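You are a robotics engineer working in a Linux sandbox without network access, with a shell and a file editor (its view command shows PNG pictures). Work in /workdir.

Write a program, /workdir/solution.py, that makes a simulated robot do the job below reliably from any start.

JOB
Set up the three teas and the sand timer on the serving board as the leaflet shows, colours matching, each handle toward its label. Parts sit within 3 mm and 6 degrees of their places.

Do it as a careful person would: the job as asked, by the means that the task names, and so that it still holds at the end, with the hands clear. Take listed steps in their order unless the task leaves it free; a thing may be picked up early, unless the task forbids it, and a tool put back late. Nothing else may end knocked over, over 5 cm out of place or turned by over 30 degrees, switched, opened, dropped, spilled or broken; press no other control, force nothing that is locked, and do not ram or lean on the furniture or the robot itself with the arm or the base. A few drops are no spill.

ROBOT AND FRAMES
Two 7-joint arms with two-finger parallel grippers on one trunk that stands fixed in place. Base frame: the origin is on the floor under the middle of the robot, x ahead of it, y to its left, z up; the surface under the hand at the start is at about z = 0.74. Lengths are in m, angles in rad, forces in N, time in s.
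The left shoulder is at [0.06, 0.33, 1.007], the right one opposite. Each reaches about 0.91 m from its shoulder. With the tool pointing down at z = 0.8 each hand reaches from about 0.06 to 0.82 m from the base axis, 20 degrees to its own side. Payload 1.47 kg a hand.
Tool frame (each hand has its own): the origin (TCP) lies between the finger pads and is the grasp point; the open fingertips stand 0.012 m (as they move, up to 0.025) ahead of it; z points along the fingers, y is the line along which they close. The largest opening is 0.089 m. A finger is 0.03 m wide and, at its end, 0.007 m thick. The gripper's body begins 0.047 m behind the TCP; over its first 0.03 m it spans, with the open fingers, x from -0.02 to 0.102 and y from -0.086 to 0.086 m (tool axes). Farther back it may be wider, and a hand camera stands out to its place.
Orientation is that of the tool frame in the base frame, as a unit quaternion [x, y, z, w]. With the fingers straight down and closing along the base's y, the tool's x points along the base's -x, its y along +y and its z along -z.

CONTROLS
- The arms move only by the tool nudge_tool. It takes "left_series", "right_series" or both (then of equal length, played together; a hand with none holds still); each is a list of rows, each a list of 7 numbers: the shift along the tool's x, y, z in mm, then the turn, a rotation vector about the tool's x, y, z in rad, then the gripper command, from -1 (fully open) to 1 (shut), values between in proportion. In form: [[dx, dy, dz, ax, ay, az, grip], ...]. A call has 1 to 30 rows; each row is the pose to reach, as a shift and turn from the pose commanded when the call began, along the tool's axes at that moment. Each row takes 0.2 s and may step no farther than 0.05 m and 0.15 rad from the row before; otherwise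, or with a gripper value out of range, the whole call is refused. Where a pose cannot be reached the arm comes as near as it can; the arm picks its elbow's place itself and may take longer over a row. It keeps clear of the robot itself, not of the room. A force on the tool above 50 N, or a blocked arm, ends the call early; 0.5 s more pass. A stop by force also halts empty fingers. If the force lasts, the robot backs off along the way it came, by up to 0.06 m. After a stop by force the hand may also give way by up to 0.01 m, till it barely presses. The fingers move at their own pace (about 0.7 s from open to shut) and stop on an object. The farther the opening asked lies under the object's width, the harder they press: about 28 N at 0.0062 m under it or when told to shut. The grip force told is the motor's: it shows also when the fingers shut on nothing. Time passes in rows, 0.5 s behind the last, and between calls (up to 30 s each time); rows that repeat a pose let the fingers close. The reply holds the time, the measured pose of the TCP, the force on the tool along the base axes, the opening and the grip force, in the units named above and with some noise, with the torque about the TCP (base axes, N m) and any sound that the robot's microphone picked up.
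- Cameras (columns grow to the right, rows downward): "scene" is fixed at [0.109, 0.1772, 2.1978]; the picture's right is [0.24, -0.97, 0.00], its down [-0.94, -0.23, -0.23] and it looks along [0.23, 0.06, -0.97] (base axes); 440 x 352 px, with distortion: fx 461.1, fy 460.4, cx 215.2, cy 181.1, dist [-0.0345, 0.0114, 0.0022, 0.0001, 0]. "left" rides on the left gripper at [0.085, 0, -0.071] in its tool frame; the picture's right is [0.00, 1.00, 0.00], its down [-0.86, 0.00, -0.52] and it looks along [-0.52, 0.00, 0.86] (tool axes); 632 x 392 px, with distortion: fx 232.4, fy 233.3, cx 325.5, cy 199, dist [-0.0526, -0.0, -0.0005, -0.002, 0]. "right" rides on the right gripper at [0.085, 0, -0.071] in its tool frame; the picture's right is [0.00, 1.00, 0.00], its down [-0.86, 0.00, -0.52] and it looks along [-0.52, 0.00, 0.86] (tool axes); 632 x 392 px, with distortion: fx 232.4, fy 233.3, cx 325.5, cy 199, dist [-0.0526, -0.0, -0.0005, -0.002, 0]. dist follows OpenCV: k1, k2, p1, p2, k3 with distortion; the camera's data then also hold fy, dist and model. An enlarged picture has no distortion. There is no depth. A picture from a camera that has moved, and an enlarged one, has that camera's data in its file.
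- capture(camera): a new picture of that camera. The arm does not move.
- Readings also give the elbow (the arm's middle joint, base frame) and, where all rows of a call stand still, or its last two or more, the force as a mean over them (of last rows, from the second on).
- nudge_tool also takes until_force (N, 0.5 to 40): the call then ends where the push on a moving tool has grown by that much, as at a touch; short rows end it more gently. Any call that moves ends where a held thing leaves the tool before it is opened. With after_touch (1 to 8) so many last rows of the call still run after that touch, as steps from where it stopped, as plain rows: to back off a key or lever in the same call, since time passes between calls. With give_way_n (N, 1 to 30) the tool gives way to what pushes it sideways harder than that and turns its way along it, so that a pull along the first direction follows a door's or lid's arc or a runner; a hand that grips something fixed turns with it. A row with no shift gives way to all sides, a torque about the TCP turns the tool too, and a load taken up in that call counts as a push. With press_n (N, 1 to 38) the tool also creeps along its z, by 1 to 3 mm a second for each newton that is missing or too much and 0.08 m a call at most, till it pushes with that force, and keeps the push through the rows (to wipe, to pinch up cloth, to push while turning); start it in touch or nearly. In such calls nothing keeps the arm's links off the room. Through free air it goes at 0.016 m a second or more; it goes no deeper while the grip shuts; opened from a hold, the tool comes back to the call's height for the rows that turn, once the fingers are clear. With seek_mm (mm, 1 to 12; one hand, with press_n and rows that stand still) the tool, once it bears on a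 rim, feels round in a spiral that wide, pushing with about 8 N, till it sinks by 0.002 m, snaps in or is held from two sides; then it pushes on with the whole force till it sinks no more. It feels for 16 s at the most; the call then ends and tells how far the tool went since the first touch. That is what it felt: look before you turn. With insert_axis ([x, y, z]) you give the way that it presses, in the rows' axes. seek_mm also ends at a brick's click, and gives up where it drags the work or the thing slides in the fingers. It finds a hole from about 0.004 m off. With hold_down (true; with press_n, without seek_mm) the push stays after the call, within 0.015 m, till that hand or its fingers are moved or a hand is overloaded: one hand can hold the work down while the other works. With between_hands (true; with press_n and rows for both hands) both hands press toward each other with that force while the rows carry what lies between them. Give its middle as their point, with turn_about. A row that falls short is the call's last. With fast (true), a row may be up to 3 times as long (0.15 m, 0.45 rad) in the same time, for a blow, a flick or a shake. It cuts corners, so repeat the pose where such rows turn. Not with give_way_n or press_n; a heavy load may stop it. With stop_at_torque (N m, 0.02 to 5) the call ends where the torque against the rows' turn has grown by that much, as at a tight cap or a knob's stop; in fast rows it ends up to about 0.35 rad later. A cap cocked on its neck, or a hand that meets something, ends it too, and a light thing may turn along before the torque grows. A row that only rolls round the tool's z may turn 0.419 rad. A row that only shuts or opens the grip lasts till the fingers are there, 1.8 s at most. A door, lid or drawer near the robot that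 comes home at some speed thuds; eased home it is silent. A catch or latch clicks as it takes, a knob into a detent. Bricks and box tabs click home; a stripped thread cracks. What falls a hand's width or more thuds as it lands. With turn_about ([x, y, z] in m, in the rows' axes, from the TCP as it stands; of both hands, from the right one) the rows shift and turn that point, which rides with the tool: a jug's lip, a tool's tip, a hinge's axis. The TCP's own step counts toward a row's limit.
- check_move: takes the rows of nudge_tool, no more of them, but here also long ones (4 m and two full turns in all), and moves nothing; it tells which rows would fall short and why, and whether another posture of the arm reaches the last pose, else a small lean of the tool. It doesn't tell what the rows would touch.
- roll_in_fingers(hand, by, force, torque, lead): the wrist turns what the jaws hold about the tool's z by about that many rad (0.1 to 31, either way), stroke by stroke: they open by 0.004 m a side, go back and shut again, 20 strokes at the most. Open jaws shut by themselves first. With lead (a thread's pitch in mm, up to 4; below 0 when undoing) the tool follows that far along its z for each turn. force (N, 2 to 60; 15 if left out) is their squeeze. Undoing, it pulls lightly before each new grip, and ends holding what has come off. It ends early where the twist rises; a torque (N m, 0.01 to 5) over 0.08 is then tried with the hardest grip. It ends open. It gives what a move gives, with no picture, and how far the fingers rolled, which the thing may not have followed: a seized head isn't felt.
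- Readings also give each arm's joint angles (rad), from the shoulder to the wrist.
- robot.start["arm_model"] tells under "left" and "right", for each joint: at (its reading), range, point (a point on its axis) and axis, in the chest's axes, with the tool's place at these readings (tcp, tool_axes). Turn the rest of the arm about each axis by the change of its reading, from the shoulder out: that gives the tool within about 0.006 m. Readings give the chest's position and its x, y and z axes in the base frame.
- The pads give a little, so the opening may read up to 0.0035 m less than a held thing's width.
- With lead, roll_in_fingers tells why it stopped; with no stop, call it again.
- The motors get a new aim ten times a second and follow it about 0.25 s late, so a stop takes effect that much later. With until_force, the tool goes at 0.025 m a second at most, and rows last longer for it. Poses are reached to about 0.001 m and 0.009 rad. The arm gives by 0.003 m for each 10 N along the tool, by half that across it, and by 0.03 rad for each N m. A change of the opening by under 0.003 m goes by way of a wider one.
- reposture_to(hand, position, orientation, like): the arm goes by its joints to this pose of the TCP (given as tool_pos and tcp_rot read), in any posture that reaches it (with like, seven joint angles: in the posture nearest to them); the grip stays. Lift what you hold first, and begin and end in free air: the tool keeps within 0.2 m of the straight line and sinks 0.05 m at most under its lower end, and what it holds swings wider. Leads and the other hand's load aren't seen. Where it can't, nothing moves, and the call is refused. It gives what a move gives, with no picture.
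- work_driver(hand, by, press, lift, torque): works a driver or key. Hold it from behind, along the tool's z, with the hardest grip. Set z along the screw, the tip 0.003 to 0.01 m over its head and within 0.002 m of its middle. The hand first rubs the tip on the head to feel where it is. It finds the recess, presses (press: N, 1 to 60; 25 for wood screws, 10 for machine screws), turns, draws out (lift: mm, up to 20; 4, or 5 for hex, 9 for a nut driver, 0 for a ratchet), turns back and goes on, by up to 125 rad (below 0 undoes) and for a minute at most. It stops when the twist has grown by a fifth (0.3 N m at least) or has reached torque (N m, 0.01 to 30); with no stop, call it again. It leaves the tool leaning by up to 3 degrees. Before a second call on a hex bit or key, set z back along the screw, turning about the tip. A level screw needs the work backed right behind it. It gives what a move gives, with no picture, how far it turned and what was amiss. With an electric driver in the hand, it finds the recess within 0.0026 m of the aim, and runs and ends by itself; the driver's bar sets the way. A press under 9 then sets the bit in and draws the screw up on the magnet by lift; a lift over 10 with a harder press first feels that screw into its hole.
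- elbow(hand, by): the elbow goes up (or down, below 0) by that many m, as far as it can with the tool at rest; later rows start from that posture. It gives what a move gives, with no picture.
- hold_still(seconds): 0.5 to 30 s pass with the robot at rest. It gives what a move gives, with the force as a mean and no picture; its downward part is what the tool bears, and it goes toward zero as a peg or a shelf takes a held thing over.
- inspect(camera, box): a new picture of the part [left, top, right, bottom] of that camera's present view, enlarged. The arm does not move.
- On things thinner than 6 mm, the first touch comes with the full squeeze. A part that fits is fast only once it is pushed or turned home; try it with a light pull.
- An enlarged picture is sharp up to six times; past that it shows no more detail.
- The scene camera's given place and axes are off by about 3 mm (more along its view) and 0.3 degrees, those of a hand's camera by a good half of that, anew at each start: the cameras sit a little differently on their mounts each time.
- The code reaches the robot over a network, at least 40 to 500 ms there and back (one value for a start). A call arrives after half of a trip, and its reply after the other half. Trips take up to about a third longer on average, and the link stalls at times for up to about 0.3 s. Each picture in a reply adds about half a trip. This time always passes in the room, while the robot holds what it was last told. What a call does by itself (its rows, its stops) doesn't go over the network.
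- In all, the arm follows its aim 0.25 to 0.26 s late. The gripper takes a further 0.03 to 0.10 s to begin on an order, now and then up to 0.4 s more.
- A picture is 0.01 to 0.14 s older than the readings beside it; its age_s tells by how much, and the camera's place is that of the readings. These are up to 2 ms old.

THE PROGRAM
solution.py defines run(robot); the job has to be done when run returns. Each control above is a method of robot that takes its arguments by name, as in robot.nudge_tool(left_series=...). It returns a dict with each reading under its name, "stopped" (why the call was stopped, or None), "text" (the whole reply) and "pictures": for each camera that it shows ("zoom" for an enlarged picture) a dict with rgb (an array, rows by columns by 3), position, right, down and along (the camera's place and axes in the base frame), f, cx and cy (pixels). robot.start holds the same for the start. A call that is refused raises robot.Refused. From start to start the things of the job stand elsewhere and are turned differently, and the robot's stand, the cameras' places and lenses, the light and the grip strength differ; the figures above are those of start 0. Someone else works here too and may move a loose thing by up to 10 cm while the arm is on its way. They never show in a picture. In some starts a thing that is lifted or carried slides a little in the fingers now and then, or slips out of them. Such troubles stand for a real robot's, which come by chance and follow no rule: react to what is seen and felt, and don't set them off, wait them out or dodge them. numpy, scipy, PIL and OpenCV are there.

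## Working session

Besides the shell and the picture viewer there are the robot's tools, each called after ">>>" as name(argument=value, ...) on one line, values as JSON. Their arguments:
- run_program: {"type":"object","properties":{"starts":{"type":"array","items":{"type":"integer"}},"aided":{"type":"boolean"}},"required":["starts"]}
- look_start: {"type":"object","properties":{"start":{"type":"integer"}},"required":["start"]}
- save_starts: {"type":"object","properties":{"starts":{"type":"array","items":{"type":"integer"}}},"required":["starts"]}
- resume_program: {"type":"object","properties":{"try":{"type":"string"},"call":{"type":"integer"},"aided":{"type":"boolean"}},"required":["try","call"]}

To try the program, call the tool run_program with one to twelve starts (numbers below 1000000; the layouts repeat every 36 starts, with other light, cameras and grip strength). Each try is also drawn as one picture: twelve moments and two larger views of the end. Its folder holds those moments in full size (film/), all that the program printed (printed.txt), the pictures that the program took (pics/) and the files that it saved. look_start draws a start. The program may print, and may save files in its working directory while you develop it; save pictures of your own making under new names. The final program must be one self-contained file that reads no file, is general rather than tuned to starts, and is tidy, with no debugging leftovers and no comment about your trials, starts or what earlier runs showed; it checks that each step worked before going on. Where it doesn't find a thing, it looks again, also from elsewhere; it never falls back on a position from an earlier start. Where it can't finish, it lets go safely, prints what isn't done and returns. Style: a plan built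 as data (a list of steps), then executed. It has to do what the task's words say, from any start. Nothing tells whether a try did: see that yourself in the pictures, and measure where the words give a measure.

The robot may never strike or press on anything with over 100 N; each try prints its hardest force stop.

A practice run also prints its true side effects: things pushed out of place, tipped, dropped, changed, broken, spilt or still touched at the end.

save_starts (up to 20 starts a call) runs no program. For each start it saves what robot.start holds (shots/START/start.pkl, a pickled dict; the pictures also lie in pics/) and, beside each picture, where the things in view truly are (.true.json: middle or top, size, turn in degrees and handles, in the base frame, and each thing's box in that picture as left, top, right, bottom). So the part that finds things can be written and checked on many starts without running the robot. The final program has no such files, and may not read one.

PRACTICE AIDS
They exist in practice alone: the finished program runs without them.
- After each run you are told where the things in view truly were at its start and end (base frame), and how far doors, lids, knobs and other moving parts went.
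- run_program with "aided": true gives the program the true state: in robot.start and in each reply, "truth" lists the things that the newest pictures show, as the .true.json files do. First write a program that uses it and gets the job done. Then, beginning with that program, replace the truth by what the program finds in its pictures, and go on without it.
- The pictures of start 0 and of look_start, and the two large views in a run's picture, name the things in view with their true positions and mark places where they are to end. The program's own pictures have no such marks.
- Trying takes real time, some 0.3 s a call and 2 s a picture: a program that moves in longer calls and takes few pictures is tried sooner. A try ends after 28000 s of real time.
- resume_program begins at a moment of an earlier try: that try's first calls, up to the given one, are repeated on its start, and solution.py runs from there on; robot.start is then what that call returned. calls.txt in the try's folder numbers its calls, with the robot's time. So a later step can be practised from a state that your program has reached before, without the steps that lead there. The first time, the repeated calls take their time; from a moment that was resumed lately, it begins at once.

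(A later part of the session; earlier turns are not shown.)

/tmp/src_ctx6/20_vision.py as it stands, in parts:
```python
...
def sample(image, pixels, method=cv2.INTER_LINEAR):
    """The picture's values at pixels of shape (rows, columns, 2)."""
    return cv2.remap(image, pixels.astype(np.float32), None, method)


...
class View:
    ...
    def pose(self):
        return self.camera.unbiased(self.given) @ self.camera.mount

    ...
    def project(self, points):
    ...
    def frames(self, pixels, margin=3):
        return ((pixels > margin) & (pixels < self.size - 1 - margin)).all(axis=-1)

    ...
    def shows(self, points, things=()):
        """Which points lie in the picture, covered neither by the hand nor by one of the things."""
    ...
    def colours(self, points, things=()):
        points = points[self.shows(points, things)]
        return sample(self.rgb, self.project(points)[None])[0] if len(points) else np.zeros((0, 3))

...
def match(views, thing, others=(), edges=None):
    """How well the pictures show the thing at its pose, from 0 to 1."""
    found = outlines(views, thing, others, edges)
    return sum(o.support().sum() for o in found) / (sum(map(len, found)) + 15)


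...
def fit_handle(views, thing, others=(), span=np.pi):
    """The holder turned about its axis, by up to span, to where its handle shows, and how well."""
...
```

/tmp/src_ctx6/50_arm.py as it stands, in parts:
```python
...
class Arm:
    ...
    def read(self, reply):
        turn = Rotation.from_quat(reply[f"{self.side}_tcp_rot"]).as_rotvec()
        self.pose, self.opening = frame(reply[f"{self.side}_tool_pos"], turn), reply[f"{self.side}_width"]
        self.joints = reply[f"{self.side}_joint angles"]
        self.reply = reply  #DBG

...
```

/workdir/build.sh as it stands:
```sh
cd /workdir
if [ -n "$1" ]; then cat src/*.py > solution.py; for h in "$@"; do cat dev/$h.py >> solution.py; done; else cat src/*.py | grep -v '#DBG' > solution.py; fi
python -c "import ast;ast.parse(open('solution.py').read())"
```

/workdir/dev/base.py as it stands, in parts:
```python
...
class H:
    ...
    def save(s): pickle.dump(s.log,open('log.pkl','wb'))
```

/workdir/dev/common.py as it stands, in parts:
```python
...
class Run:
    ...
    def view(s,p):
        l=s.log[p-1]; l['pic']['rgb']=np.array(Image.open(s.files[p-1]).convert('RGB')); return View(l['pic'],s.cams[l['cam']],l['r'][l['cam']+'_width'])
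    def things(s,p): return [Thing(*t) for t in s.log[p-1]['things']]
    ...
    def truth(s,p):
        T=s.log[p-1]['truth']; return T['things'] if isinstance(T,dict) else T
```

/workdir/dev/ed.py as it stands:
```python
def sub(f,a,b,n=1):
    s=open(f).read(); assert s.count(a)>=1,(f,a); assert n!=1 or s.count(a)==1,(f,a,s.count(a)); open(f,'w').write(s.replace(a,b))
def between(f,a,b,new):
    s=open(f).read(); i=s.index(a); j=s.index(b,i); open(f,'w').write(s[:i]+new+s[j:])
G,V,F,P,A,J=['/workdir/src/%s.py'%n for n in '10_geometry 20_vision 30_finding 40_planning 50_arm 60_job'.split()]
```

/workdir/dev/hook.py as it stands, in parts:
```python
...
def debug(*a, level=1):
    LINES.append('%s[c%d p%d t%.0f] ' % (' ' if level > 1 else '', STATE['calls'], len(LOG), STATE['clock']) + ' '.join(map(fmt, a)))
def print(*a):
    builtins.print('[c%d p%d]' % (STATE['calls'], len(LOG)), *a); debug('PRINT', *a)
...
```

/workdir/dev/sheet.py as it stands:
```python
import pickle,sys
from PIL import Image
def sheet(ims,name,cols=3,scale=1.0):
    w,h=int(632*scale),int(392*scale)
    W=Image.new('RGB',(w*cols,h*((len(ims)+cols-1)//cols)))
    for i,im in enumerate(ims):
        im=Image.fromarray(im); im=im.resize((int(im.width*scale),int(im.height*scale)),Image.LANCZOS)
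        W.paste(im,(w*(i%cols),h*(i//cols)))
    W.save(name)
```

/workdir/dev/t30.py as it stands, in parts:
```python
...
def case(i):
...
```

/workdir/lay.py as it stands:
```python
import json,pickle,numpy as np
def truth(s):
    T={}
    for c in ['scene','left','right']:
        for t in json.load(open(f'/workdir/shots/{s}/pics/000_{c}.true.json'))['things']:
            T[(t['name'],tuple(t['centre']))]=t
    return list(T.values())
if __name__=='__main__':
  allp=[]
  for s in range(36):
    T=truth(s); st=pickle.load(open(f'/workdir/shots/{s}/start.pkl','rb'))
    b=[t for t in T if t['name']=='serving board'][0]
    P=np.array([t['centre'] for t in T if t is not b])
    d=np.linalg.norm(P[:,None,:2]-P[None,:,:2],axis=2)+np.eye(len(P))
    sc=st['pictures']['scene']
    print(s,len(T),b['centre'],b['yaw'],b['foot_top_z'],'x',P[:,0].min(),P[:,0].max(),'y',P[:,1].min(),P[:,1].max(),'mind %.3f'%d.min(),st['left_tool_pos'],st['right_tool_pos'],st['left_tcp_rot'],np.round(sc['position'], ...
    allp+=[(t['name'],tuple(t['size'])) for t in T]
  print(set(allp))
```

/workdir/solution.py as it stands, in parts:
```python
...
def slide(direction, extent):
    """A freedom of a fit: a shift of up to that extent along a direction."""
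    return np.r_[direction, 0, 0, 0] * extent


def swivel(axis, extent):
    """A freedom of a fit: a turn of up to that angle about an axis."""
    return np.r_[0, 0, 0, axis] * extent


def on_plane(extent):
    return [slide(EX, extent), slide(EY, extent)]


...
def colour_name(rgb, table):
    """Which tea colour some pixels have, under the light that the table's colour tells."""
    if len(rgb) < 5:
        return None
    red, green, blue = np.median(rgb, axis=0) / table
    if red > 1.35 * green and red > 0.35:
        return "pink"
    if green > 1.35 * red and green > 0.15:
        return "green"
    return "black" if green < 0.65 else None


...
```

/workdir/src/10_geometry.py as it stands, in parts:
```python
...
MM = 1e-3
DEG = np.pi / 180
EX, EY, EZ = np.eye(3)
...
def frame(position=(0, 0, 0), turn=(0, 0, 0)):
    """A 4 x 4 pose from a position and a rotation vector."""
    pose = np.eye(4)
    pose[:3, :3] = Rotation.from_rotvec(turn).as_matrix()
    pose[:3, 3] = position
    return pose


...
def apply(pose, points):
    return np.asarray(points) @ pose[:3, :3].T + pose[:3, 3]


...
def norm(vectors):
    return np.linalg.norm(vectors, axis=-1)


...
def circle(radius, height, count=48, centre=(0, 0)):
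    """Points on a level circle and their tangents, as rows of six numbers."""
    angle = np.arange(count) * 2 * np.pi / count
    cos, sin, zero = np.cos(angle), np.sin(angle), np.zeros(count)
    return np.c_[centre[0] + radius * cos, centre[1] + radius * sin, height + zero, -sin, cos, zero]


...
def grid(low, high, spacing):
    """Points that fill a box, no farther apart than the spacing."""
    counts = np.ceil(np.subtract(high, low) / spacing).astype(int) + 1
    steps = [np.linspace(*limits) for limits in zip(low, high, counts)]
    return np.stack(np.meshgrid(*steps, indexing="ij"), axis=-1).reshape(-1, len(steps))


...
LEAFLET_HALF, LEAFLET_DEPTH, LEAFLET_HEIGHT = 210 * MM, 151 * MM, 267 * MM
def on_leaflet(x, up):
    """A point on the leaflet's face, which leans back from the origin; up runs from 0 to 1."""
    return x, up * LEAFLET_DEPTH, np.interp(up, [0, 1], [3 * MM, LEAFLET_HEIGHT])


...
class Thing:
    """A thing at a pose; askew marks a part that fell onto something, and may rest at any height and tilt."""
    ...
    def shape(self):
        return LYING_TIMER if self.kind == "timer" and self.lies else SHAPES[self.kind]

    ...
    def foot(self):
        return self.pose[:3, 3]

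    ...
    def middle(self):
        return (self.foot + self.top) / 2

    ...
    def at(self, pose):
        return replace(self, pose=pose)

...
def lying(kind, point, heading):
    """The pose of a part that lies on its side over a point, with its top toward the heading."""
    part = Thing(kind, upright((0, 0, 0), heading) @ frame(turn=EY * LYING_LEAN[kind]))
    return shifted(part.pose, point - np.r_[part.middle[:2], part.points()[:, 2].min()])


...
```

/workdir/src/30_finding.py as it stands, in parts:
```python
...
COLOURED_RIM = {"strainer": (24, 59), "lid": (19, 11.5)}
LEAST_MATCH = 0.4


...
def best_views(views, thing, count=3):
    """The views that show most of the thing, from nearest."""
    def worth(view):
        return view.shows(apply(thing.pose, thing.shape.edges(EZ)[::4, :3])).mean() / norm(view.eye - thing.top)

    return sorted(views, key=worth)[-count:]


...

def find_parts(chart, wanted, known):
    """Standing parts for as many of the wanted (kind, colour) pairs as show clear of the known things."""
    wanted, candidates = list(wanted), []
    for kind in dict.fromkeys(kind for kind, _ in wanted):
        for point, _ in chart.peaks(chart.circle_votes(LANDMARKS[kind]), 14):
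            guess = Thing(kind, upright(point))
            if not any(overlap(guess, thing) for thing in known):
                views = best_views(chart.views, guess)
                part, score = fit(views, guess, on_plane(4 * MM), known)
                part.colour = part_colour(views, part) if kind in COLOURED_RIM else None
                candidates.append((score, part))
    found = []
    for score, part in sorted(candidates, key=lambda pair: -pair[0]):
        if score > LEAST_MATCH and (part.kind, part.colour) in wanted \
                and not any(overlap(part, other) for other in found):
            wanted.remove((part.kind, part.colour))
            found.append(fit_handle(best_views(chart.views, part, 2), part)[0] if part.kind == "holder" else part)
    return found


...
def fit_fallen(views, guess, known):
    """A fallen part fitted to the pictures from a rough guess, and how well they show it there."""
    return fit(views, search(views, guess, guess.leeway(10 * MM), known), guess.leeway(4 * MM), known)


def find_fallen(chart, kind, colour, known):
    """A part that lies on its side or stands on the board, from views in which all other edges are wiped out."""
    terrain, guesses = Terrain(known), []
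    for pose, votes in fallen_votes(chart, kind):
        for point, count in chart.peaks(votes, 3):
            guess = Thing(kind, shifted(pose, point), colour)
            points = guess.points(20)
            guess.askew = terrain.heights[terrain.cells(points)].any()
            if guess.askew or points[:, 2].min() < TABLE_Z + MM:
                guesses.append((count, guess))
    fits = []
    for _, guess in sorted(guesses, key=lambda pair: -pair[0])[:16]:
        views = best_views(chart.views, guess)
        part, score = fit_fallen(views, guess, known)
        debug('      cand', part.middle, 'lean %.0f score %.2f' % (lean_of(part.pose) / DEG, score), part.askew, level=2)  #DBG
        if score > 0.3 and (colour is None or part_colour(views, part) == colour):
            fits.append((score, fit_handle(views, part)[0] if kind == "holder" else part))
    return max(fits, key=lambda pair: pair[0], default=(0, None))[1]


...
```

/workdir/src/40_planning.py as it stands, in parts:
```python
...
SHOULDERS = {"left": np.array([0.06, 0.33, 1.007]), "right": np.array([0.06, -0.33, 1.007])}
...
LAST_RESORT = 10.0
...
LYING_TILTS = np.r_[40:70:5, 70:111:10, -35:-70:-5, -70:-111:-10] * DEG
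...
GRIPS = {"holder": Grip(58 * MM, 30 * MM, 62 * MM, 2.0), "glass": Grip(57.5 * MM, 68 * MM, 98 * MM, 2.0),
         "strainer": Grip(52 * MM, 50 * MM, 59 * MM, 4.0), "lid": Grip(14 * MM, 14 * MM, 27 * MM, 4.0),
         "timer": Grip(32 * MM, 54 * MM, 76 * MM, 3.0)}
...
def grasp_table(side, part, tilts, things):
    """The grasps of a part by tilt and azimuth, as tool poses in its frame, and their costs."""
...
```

```bash
cd /workdir/dev; cat > t33.py <<'EOF'
from common import *
ims=[]
for run in ('025_start40','025_start45','025_start48','025_start41','025_start44'):
    R=Run(run); n=len(R.log)
    tt=[(p,x) for p in range(1,n+1) for x in R.truth(p) if x['name']=='sand timer']
    print(run,'end',tt[-1][1])
    ly=[(p,x) for p,x in tt if 60<x['tilt']<120]
    sel=[]
    for p,x in ly:
        v=R.view(p); c=np.array(x['centre']); px=v.project(c[None])[0]
        if v.frames(px[None],20)[0]: sel.append((v.focus[0]/norm(v.eye-c),p,x))
    sel.sort(key=lambda a:-a[0])
    for s,p,x in (sel[0],sel[len(sel)//2],sel[-2]):
        v=R.view(p); px=v.project(np.array(x['centre'])[None])[0]; r=max(int(s*.055),10)
        im=cv2.getRectSubPix(v.rgb,(2*r,2*r),tuple(px)); ims.append(cv2.resize(np.clip(im*1.2,0,255).astype('u1'),(220,220),interpolation=cv2.INTER_CUBIC))
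Image.fromarray(np.hstack([np.vstack(ims[i:i+3]) for i in range(0,len(ims),3)])).save('../v/a.png')
EOF
python t33.py
```

```text
025_start40 end {'name': 'sand timer', 'centre': [0.622, 0.076, 0.79], 'size': [0.032, 0.032, 0.076], 'yaw': 165.0, 'tilt': 180, 'foot_top_z': [0.752, 0.828]}
025_start45 end {'name': 'sand timer', 'centre': [0.635, 0.061, 0.79], 'size': [0.032, 0.032, 0.076], 'yaw': -41.0, 'tilt': 0, 'foot_top_z': [0.752, 0.828]}
025_start48 end {'name': 'sand timer', 'centre': [0.605, 0.043, 0.79], 'size': [0.032, 0.032, 0.076], 'yaw': 67.0, 'tilt': 180, 'foot_top_z': [0.752, 0.828]}
025_start41 end {'name': 'sand timer', 'centre': [0.472, 0.082, 0.756], 'size': [0.032, 0.032, 0.076], 'yaw': 50.0, 'tilt': 90, 'foot_top_z': [0.735, 0.777]}
025_start44 end {'name': 'sand timer', 'centre': [0.694, 0.025, 0.77], 'size': [0.032, 0.032, 0.076], 'yaw': -175.0, 'tilt': 86, 'foot_top_z': [0.748, 0.793]}
```

View /workdir/v/a.png

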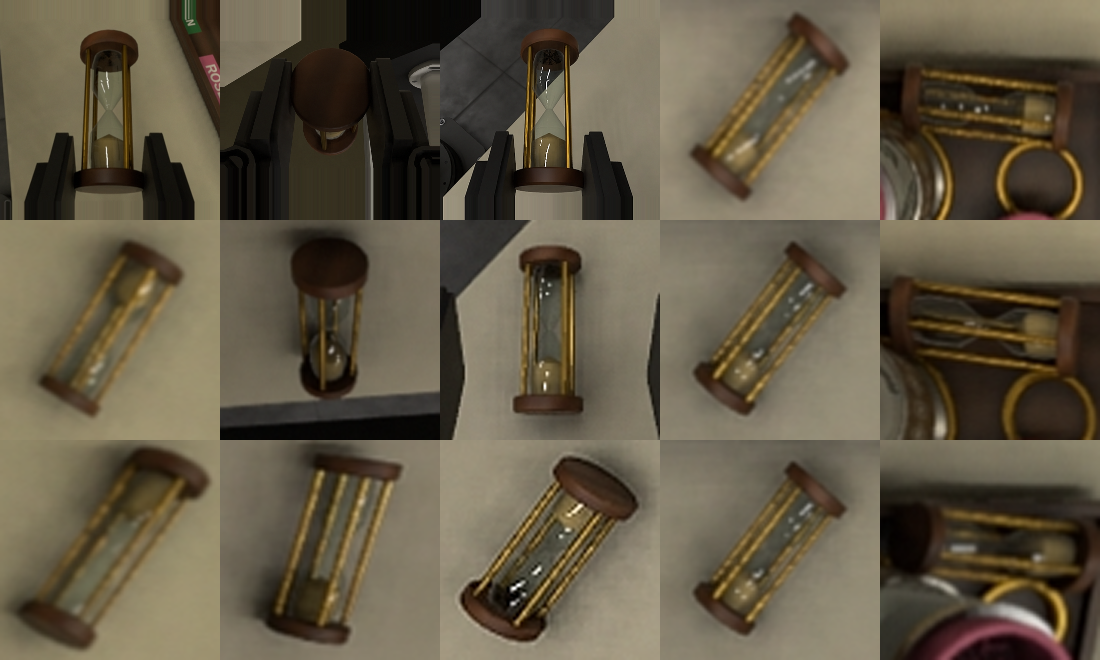

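```bash
cd /workdir/dev; cat > /tmp/e.py <<'EOF'
from ed import *
sub(F,'''def find_parts(''','''def oriented(views, part):
    """A holder turned to where its handle shows, a lying timer so that the end with the sand is its foot."""
    def yellowness(timer):
        points = apply(timer.pose, grid((-4, -4, 10), (4, 4, 20), 2) * MM)
        _, green, blue = np.vstack([view.colours(points) for view in views]).sum(axis=0)
        return green - blue

    if part.kind == "timer" and part.lies:
        return max(part, part.at(part.pose @ frame(EZ * part.shape.height, EX * np.pi)), key=yellowness)
    return fit_handle(views, part)[0] if part.kind == "holder" else part


def find_parts(''')
sub(F,'found.append(fit_handle(best_views(chart.views, part, 2), part)[0] if part.kind == "holder" else part)','found.append(oriented(best_views(chart.views, part, 2), part))')
sub(F,'''            fits.append((score, fit_handle(views, part)[0] if kind == "holder" else part))''','''            fits.append((score, oriented(views, part)))''')
EOF
PYTHONPATH=$PYTHONPATH:/workdir/dev python /tmp/e.py; cat > t33.py <<'EOF'
from common import *
import re
ims=[]
for d in sorted(glob.glob('/workdir/runs/02[015]_*')):
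  for m in re.finditer(r' p(\d+) t\d+\]    fallen timer \[([^\]]*)\] lean (\d+)',open(d+'/debug.txt').read()):
    R=Run(d.split('/')[-1]); p=int(m[1]); mid=np.array(m[2].split(),float)
    if int(m[3])<45: continue
    vs=[R.view(q) for q in range(p-7,p+1)]
    t=max((Thing('timer',lying('timer',mid-EZ*.016,h*DEG)) for h in range(0,180,5)),key=lambda t:match(vs,t)); vs=best_views(vs,t); t=fit_fallen(vs,t,[])[0]
    o=oriented(vs,t); f=o.at(o.pose@frame(EZ*.076,EX*np.pi)); ys=[]
    for x in (o,f):
        pts=apply(x.pose,grid((-4,-4,10),(4,4,20),2)*MM); ys.append([int(np.diff(v.colours(pts).mean(axis=0))[1]*-1) for v in vs])
    print(d[-7:],p,ys)
    v=vs[-1]; px=v.project(o.middle[None])[0]; r=int(v.focus[0]/norm(v.eye-o.middle)*.055); im=v.rgb.copy(); cv2.circle(im,tuple(v.project(apply(o.pose,-EZ*.008)[None])[0].astype(int)),2,(255,0,0),-1)
    ims.append(cv2.resize(np.clip(cv2.getRectSubPix(im,(2*r,2*r),tuple(px))*1.2,0,255).astype('u1'),(150,150),interpolation=cv2.INTER_CUBIC))
Image.fromarray(np.hstack(ims)).save('../v/a.png')
EOF
python t33.py
```

```text
/workdir/dev/t33.py:12: RuntimeWarning: Mean of empty slice.
  pts=apply(x.pose,grid((-4,-4,10),(4,4,20),2)*MM); ys.append([int(np.diff(v.colours(pts).mean(axis=0))[1]*-1) for v in vs])
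numpy/_core/_methods.py:136: RuntimeWarning: invalid value encountered in divide
  ret = um.true_divide(
Traceback (most recent call last):
  File "/workdir/dev/t33.py", line 12, in <module>
    pts=apply(x.pose,grid((-4,-4,10),(4,4,20),2)*MM); ys.append([int(np.diff(v.colours(pts).mean(axis=0))[1]*-1) for v in vs])
                                                                 ~~~^^^^^^^^^^^^^^^^^^^^^^^^^^^^^^^^^^^^^^^^^^^^
ValueError: cannot convert float NaN to integer
```

View /workdir/v/a.png

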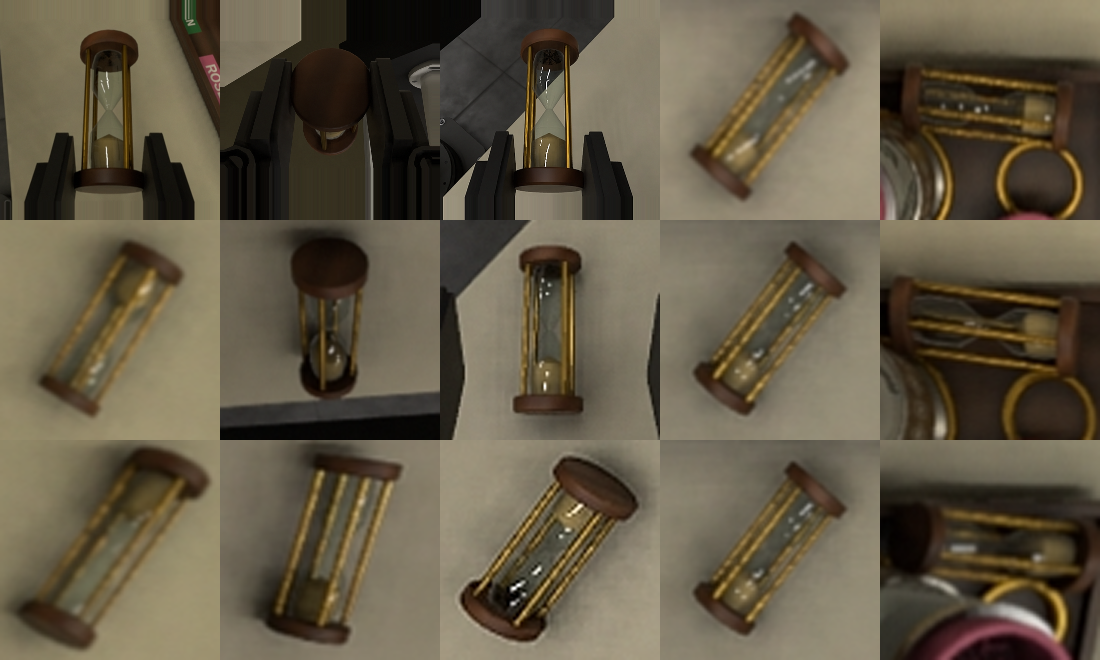

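```bash
cd /workdir/dev; cat > /tmp/e.py <<'EOF'
from ed import *
between(F,'def oriented','def find_parts','''def oriented(views, part):
    """A holder turned to where its handle shows, a lying timer so that the end with the sand is its foot."""
    if part.kind == "timer" and part.lies:
        ends = [part, part.at(part.pose @ frame(EZ * part.shape.height, EX * np.pi))]
        bulbs, sand = np.array([apply(end.pose, TIMER_SAND) for end in ends]), np.zeros(2)
        for view in views:
            if view.shows(bulbs[:, 0]).all():
                sand += sample(view.rgb, view.project(bulbs)).mean(axis=1) @ (0, 1, -1)
        return ends[np.argmax(sand)]
    return fit_handle(views, part)[0] if part.kind == "holder" else part


''')
sub(F,'LEAST_MATCH = 0.4\n','TIMER_SAND = grid((-4, -4, 10), (4, 4, 20), 2) * MM\nLEAST_MATCH = 0.4\n')
sub('t33.py',"ys.append([int(np.diff(v.colours(pts).mean(axis=0))[1]*-1) for v in vs])","ys.append([int(np.diff(v.colours(pts).mean(axis=0))[1]*-1) for v in vs if len(v.colours(pts))])")
EOF
PYTHONPATH=$PYTHONPATH:/workdir/dev python /tmp/e.py; python t33.py
```

```text
start43 106 [[19, 18, 18], [16, 15]]
start54 129 [[7, 7, 7], [7, 7, 6]]
start62 337 [[12, 5, 6], [9, -6, 6]]
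start63 271 [[4, 5, 5], [5, -1, 8]]
start65 274 [[8, 6, 7], [8, -4, 7]]
start40 131 [[22, 27, 29], [8, 19, 22]]
start40 144 [[12, 25, 21], [14, 9]]
start41 139 [[21, 36, 29], [10, 22, 10]]
start44 196 [[20, 20, 26], [8, 9, 12]]
start45 274 [[24, 21, 32], [8, 23, 30]]
start48 151 [[24, 29, 27], [8, 16, 8]]
```

View /workdir/v/a.png

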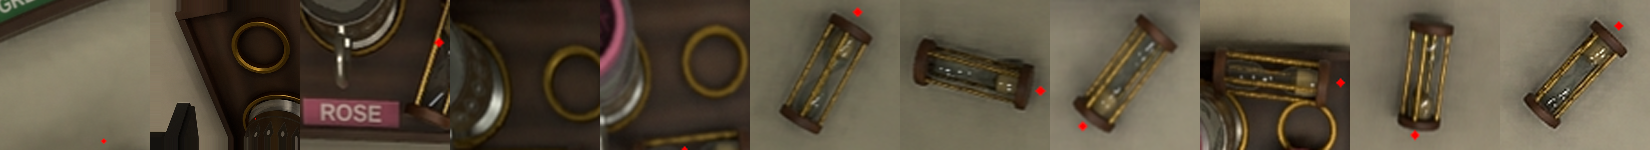

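```bash
cd /workdir/dev; cat > t34.py <<'EOF'
from t30 import *
def take(part,O): return min(grasp_table(s,part,LYING_TILTS,O)[1].min() for s in SHOULDERS)
n=0;res=Counter()
for i in range(int(sys.argv[1]),int(sys.argv[2])):
    part,goal,T,O,out=case(i); c=take(part,O); n+=1
    if c<np.inf: res['ok' if c<LAST_RESORT else 'last resort']+=1; continue
    loose=sorted([t for t in O if t.kind in GRIPS and t.foot[2]<.745],key=lambda t:norm((t.foot-part.top)[:2]))
    r=[take(part,[t for t in O if t not in loose[:k]]) for k in (1,2,20)]
    k='one' if r[0]<np.inf else 'two' if r[1]<np.inf else 'all' if r[2]<np.inf else 'reach' if take(part,[])==np.inf else 'furniture'
    res[k]+=1
print(n,res)
EOF
export OMP_NUM_THREADS=1; timeout 560 python t34.py 0 110 & timeout 560 python t34.py 110 220; wait
```

```text
110 Counter({'ok': 97, 'reach': 8, 'one': 3, 'last resort': 2})
110 Counter({'ok': 92, 'reach': 7, 'furniture': 4, 'last resort': 4, 'one': 3})
```

```bash
cd /workdir/dev; cat > t35.py <<'EOF'
from common import *
ims=[]
for run in ('024_start66','024_start67','024_start70','024_start71','024_start42','024_start53'):
    R=Run(run); L=[t for t in R.things(20) if t.kind=='leaflet'][0]
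    x,u=np.meshgrid(np.linspace(-.21,.21,620),np.linspace(1.15,0,330)); P=apply(L.pose,np.dstack(on_leaflet(x,u)))
    P[...,2]=L.foot[2]+.003+u*(LEAFLET_HEIGHT-.003)
    best=max((R.view(p) for p in range(1,9)),key=lambda v:v.shows(P[::20,::20].reshape(-1,3)).mean()**4*np.ptp(v.project(P[:,300])[:,1]))
    ims.append(np.clip(sample(best.rgb,best.project(P),cv2.INTER_CUBIC)*1.3,0,255).astype('u1'))
Image.fromarray(np.vstack([np.hstack(ims[i:i+2]) for i in (0,2,4)])).save('../v/a.png')
EOF
python t35.py
```

```text
(no output)
```

View /workdir/v/a.png

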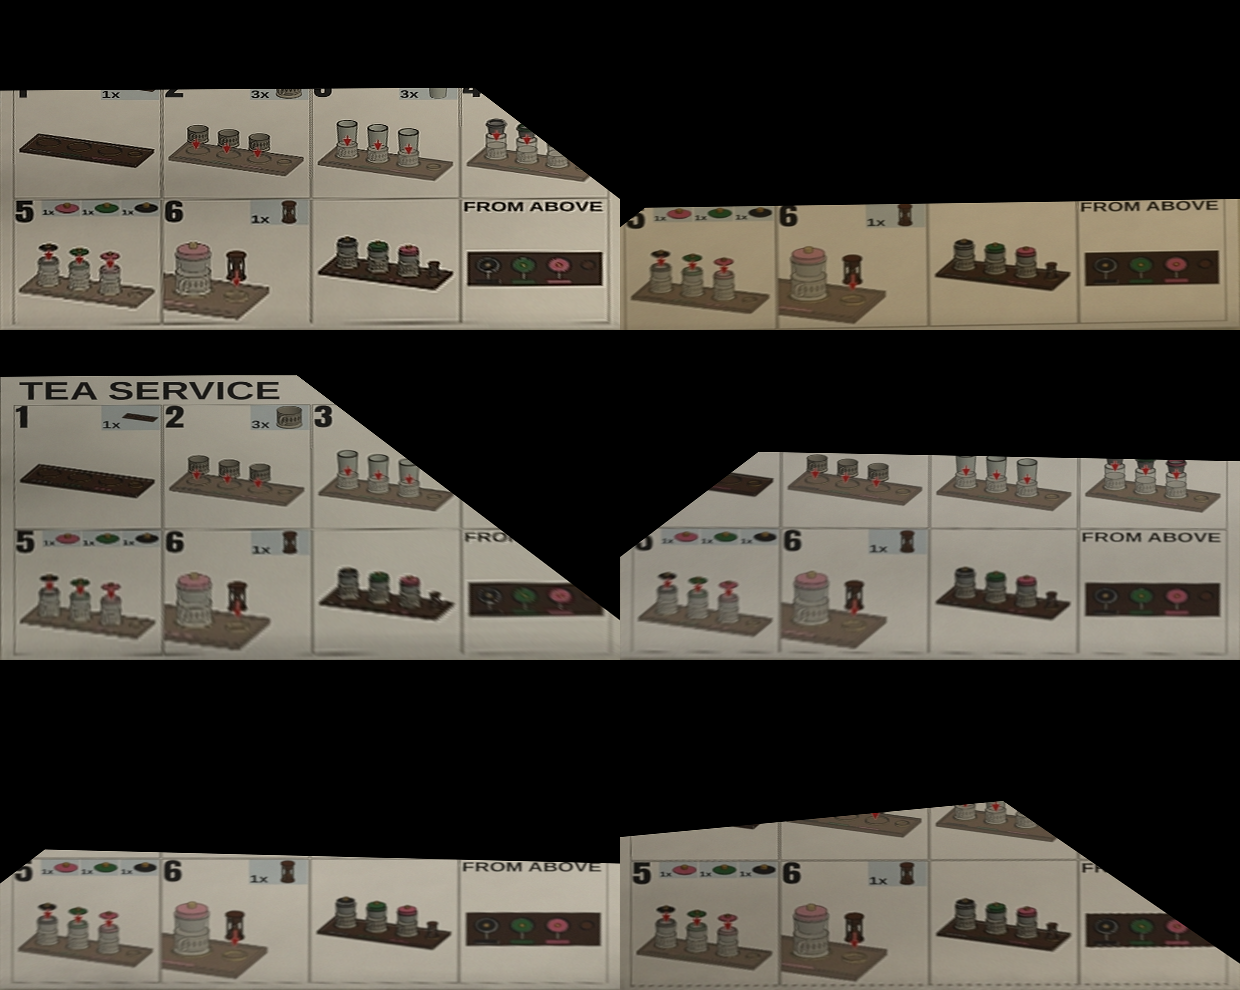

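```bash
cd /workdir; sh build.sh; wc -l solution.py; awk 'length>120{print FILENAME": "FNR": "length}' solution.py; grep -n 'debug\|note_truth\|DBG\|truth\|open(\|#' solution.py | grep -v -- '# ------' | head; python -m pyflakes solution.py 2>&1 | head; cat > /tmp/unused.py <<'EOF'
import ast,re,collections
s=open('/workdir/solution.py').read(); t=ast.parse(s)
c=collections.Counter(re.findall(r'[A-Za-z_]\w*',re.sub(r'""".*?"""','',s,flags=re.S)))
names=set()
for n in ast.walk(t):
    if isinstance(n,(ast.FunctionDef,ast.ClassDef)): names.add(n.name)
    if isinstance(n,ast.Name) and isinstance(n.ctx,ast.Store): names.add(n.id)
    if isinstance(n,ast.Attribute) and isinstance(n.ctx,ast.Store): names.add(n.attr)
    if isinstance(n,ast.alias): names.add(n.asname or n.name)
print([n for n in names if c[n]<2])
for f in ast.walk(t):
    if isinstance(f,ast.FunctionDef):
        st={n.id for n in ast.walk(f) if isinstance(n,ast.Name) and isinstance(n.ctx,ast.Store)}|{a.arg for a in f.args.args}
        ld={n.id for n in ast.walk(f) if isinstance(n,ast.Name) and isinstance(n.ctx,ast.Load)}
        if st-ld-{'_','self'}: print(f.name,st-ld-{'_','self'})
import builtins,symtable
top=symtable.symtable(s,'s','exec'); G={x.get_name() for x in top.get_symbols() if x.is_assigned() or x.is_imported() or x.is_namespace()}
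def walk(tb):
    for x in tb.get_symbols():
        if x.is_global() and x.get_name() not in G and not hasattr(builtins,x.get_name()): print('undefined',tb.get_name(),x.get_name())
    for ch in tb.get_children(): walk(ch)
walk(top)
EOF
python /tmp/unused.py
```

```text
1804 solution.py
solution.py: 270: 121
1390:    # Moving about
1428:    # Looking
1555:    # Taking and setting down
1684:    # Steps
python3.13: No module named pyflakes
['run', '__len__']
colour_name {'blue'}
edges {'eye'}
hides {'eye'}
undefined top self
```

```bash
cd /workdir; sed -n 270p solution.py; grep -n 'self' solution.py | grep -v '^[0-9]*: ' | head; grep -n 'def __len__' -B3 -A3 solution.py | head -20; wc -l src/*.py | tail -1; sed -n '/^def rectangle/,+3p' solution.py | cat -A | head -5; python - <<'EOF'
import importlib.util,time
t=time.time(); s=importlib.util.spec_from_file_location('s','/workdir/solution.py'); m=importlib.util.module_from_spec(s); s.loader.exec_module(m); print(time.time()-t)
EOF
grep -n 'for ' solution.py | grep -n 'self' | grep '^[0-9]*:[0-9]*:[A-Z]'
```

```text
            return on_plane(extent) + [slide(EZ, extent)] + [swivel(axis, extent / 0.04) for axis in self.pose.T[:2, :3]]
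485-        self.normals = along[:, ::-1] * (-1, 1)
486-        self.doubled = np.c_[self.normals[:, 0] ** 2 - self.normals[:, 1] ** 2, 2 * self.normals.prod(axis=1)]
487-
488:    def __len__(self):
489-        return len(self.points)
490-
491-    def flow(self, twists, pivot):
 1829 total
def rectangle(half_x, half_y, height):$
    return [(i * half_x, j * half_y, height) for i, j in ((-1, -1), (1, -1), (1, 1), (-1, 1), (-1, -1))]$
$
$
1.0579299926757812
```

```bash
cd /workdir/dev; cat > /tmp/e.py <<'EOF'
from ed import *
sub(G,'''            return on_plane(extent) + [slide(EZ, extent)] + [swivel(axis, extent / 0.04) for axis in self.pose.T[:2, :3]]
''','''            tilts = [swivel(axis, extent / 0.04) for axis in self.pose.T[:2, :3]]
            return on_plane(extent) + [slide(EZ, extent)] + tilts
''')
sub(F,'red, green, blue = np.median(rgb, axis=0) / table','red, green, _ = np.median(rgb, axis=0) / table')
EOF
PYTHONPATH=$PYTHONPATH:/workdir/dev python /tmp/e.py; cd ..; sh build.sh; awk 'length>120' solution.py; md5sum solution.py; ls runs/024_start66; grep -rl 'truly' runs/024_start66 | head; cat dev/judge.py
```

```text
1b95246cf0e1a1feebd892f8006a64f6  solution.py
calls.txt
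debug.txt
film
film.png
log.pkl
pics
printed.txt
solution.py
import sys,glob,pickle,numpy as np
def rot(a): a=np.radians(a); return np.array([[np.cos(a),-np.sin(a)],[np.sin(a),np.cos(a)]])
RINGS=np.array([(-125,16),(-30,16),(65,16),(143,16)])*1e-3
def judge(T):
    b=[t for t in T if t['name']=='serving board'][0]; rings=b['centre'][:2]+RINGS@rot(b['yaw']).T
    worst=0; wa=0; n=0; bad=[]
    for t in T:
        nm=t['name']
        if nm in('serving board','tea leaflet'): continue
        c=np.array(t['centre'][:2]); z={'glass holder':.784,'tea glass':.817,'sand timer':.79}.get(nm,.886 if 'lid' in nm else .85)
        if nm=='glass holder': c=c+rot(t['yaw'])@[0,.0153]; wa=max(wa,abs((t['yaw']-b['yaw']+180)%360-180))
        want={'black':[0],'green':[1],'pink':[2],'sand':[3]}.get(nm.split()[0],[0,1,2])
        e=np.linalg.norm(rings[want]-c,axis=1).min()*1e3; n+=1; worst=max(worst,e)
        if e>2.3 or abs(t['centre'][2]-z)>.0015 or t.get('tilt',0)>2: bad.append('%s %.1f z%.3f'%(nm,e,t['centre'][2]))
    return 'n=%d worst %.1f mm, %.0f deg %s'%(n,worst,wa,bad or '')
if __name__=='__main__':
  for d in sorted(sum([glob.glob(f'/workdir/runs/{a}*') for a in sys.argv[1:]],[])):
    L=pickle.load(open(d+'/log.pkl','rb'))['log']; T=L[-1]['truth']; T=T['things'] if isinstance(T,dict) else T
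    try: print(d.split('/')[-1],judge(T))
    except Exception as e: print(d,'?',e)
```

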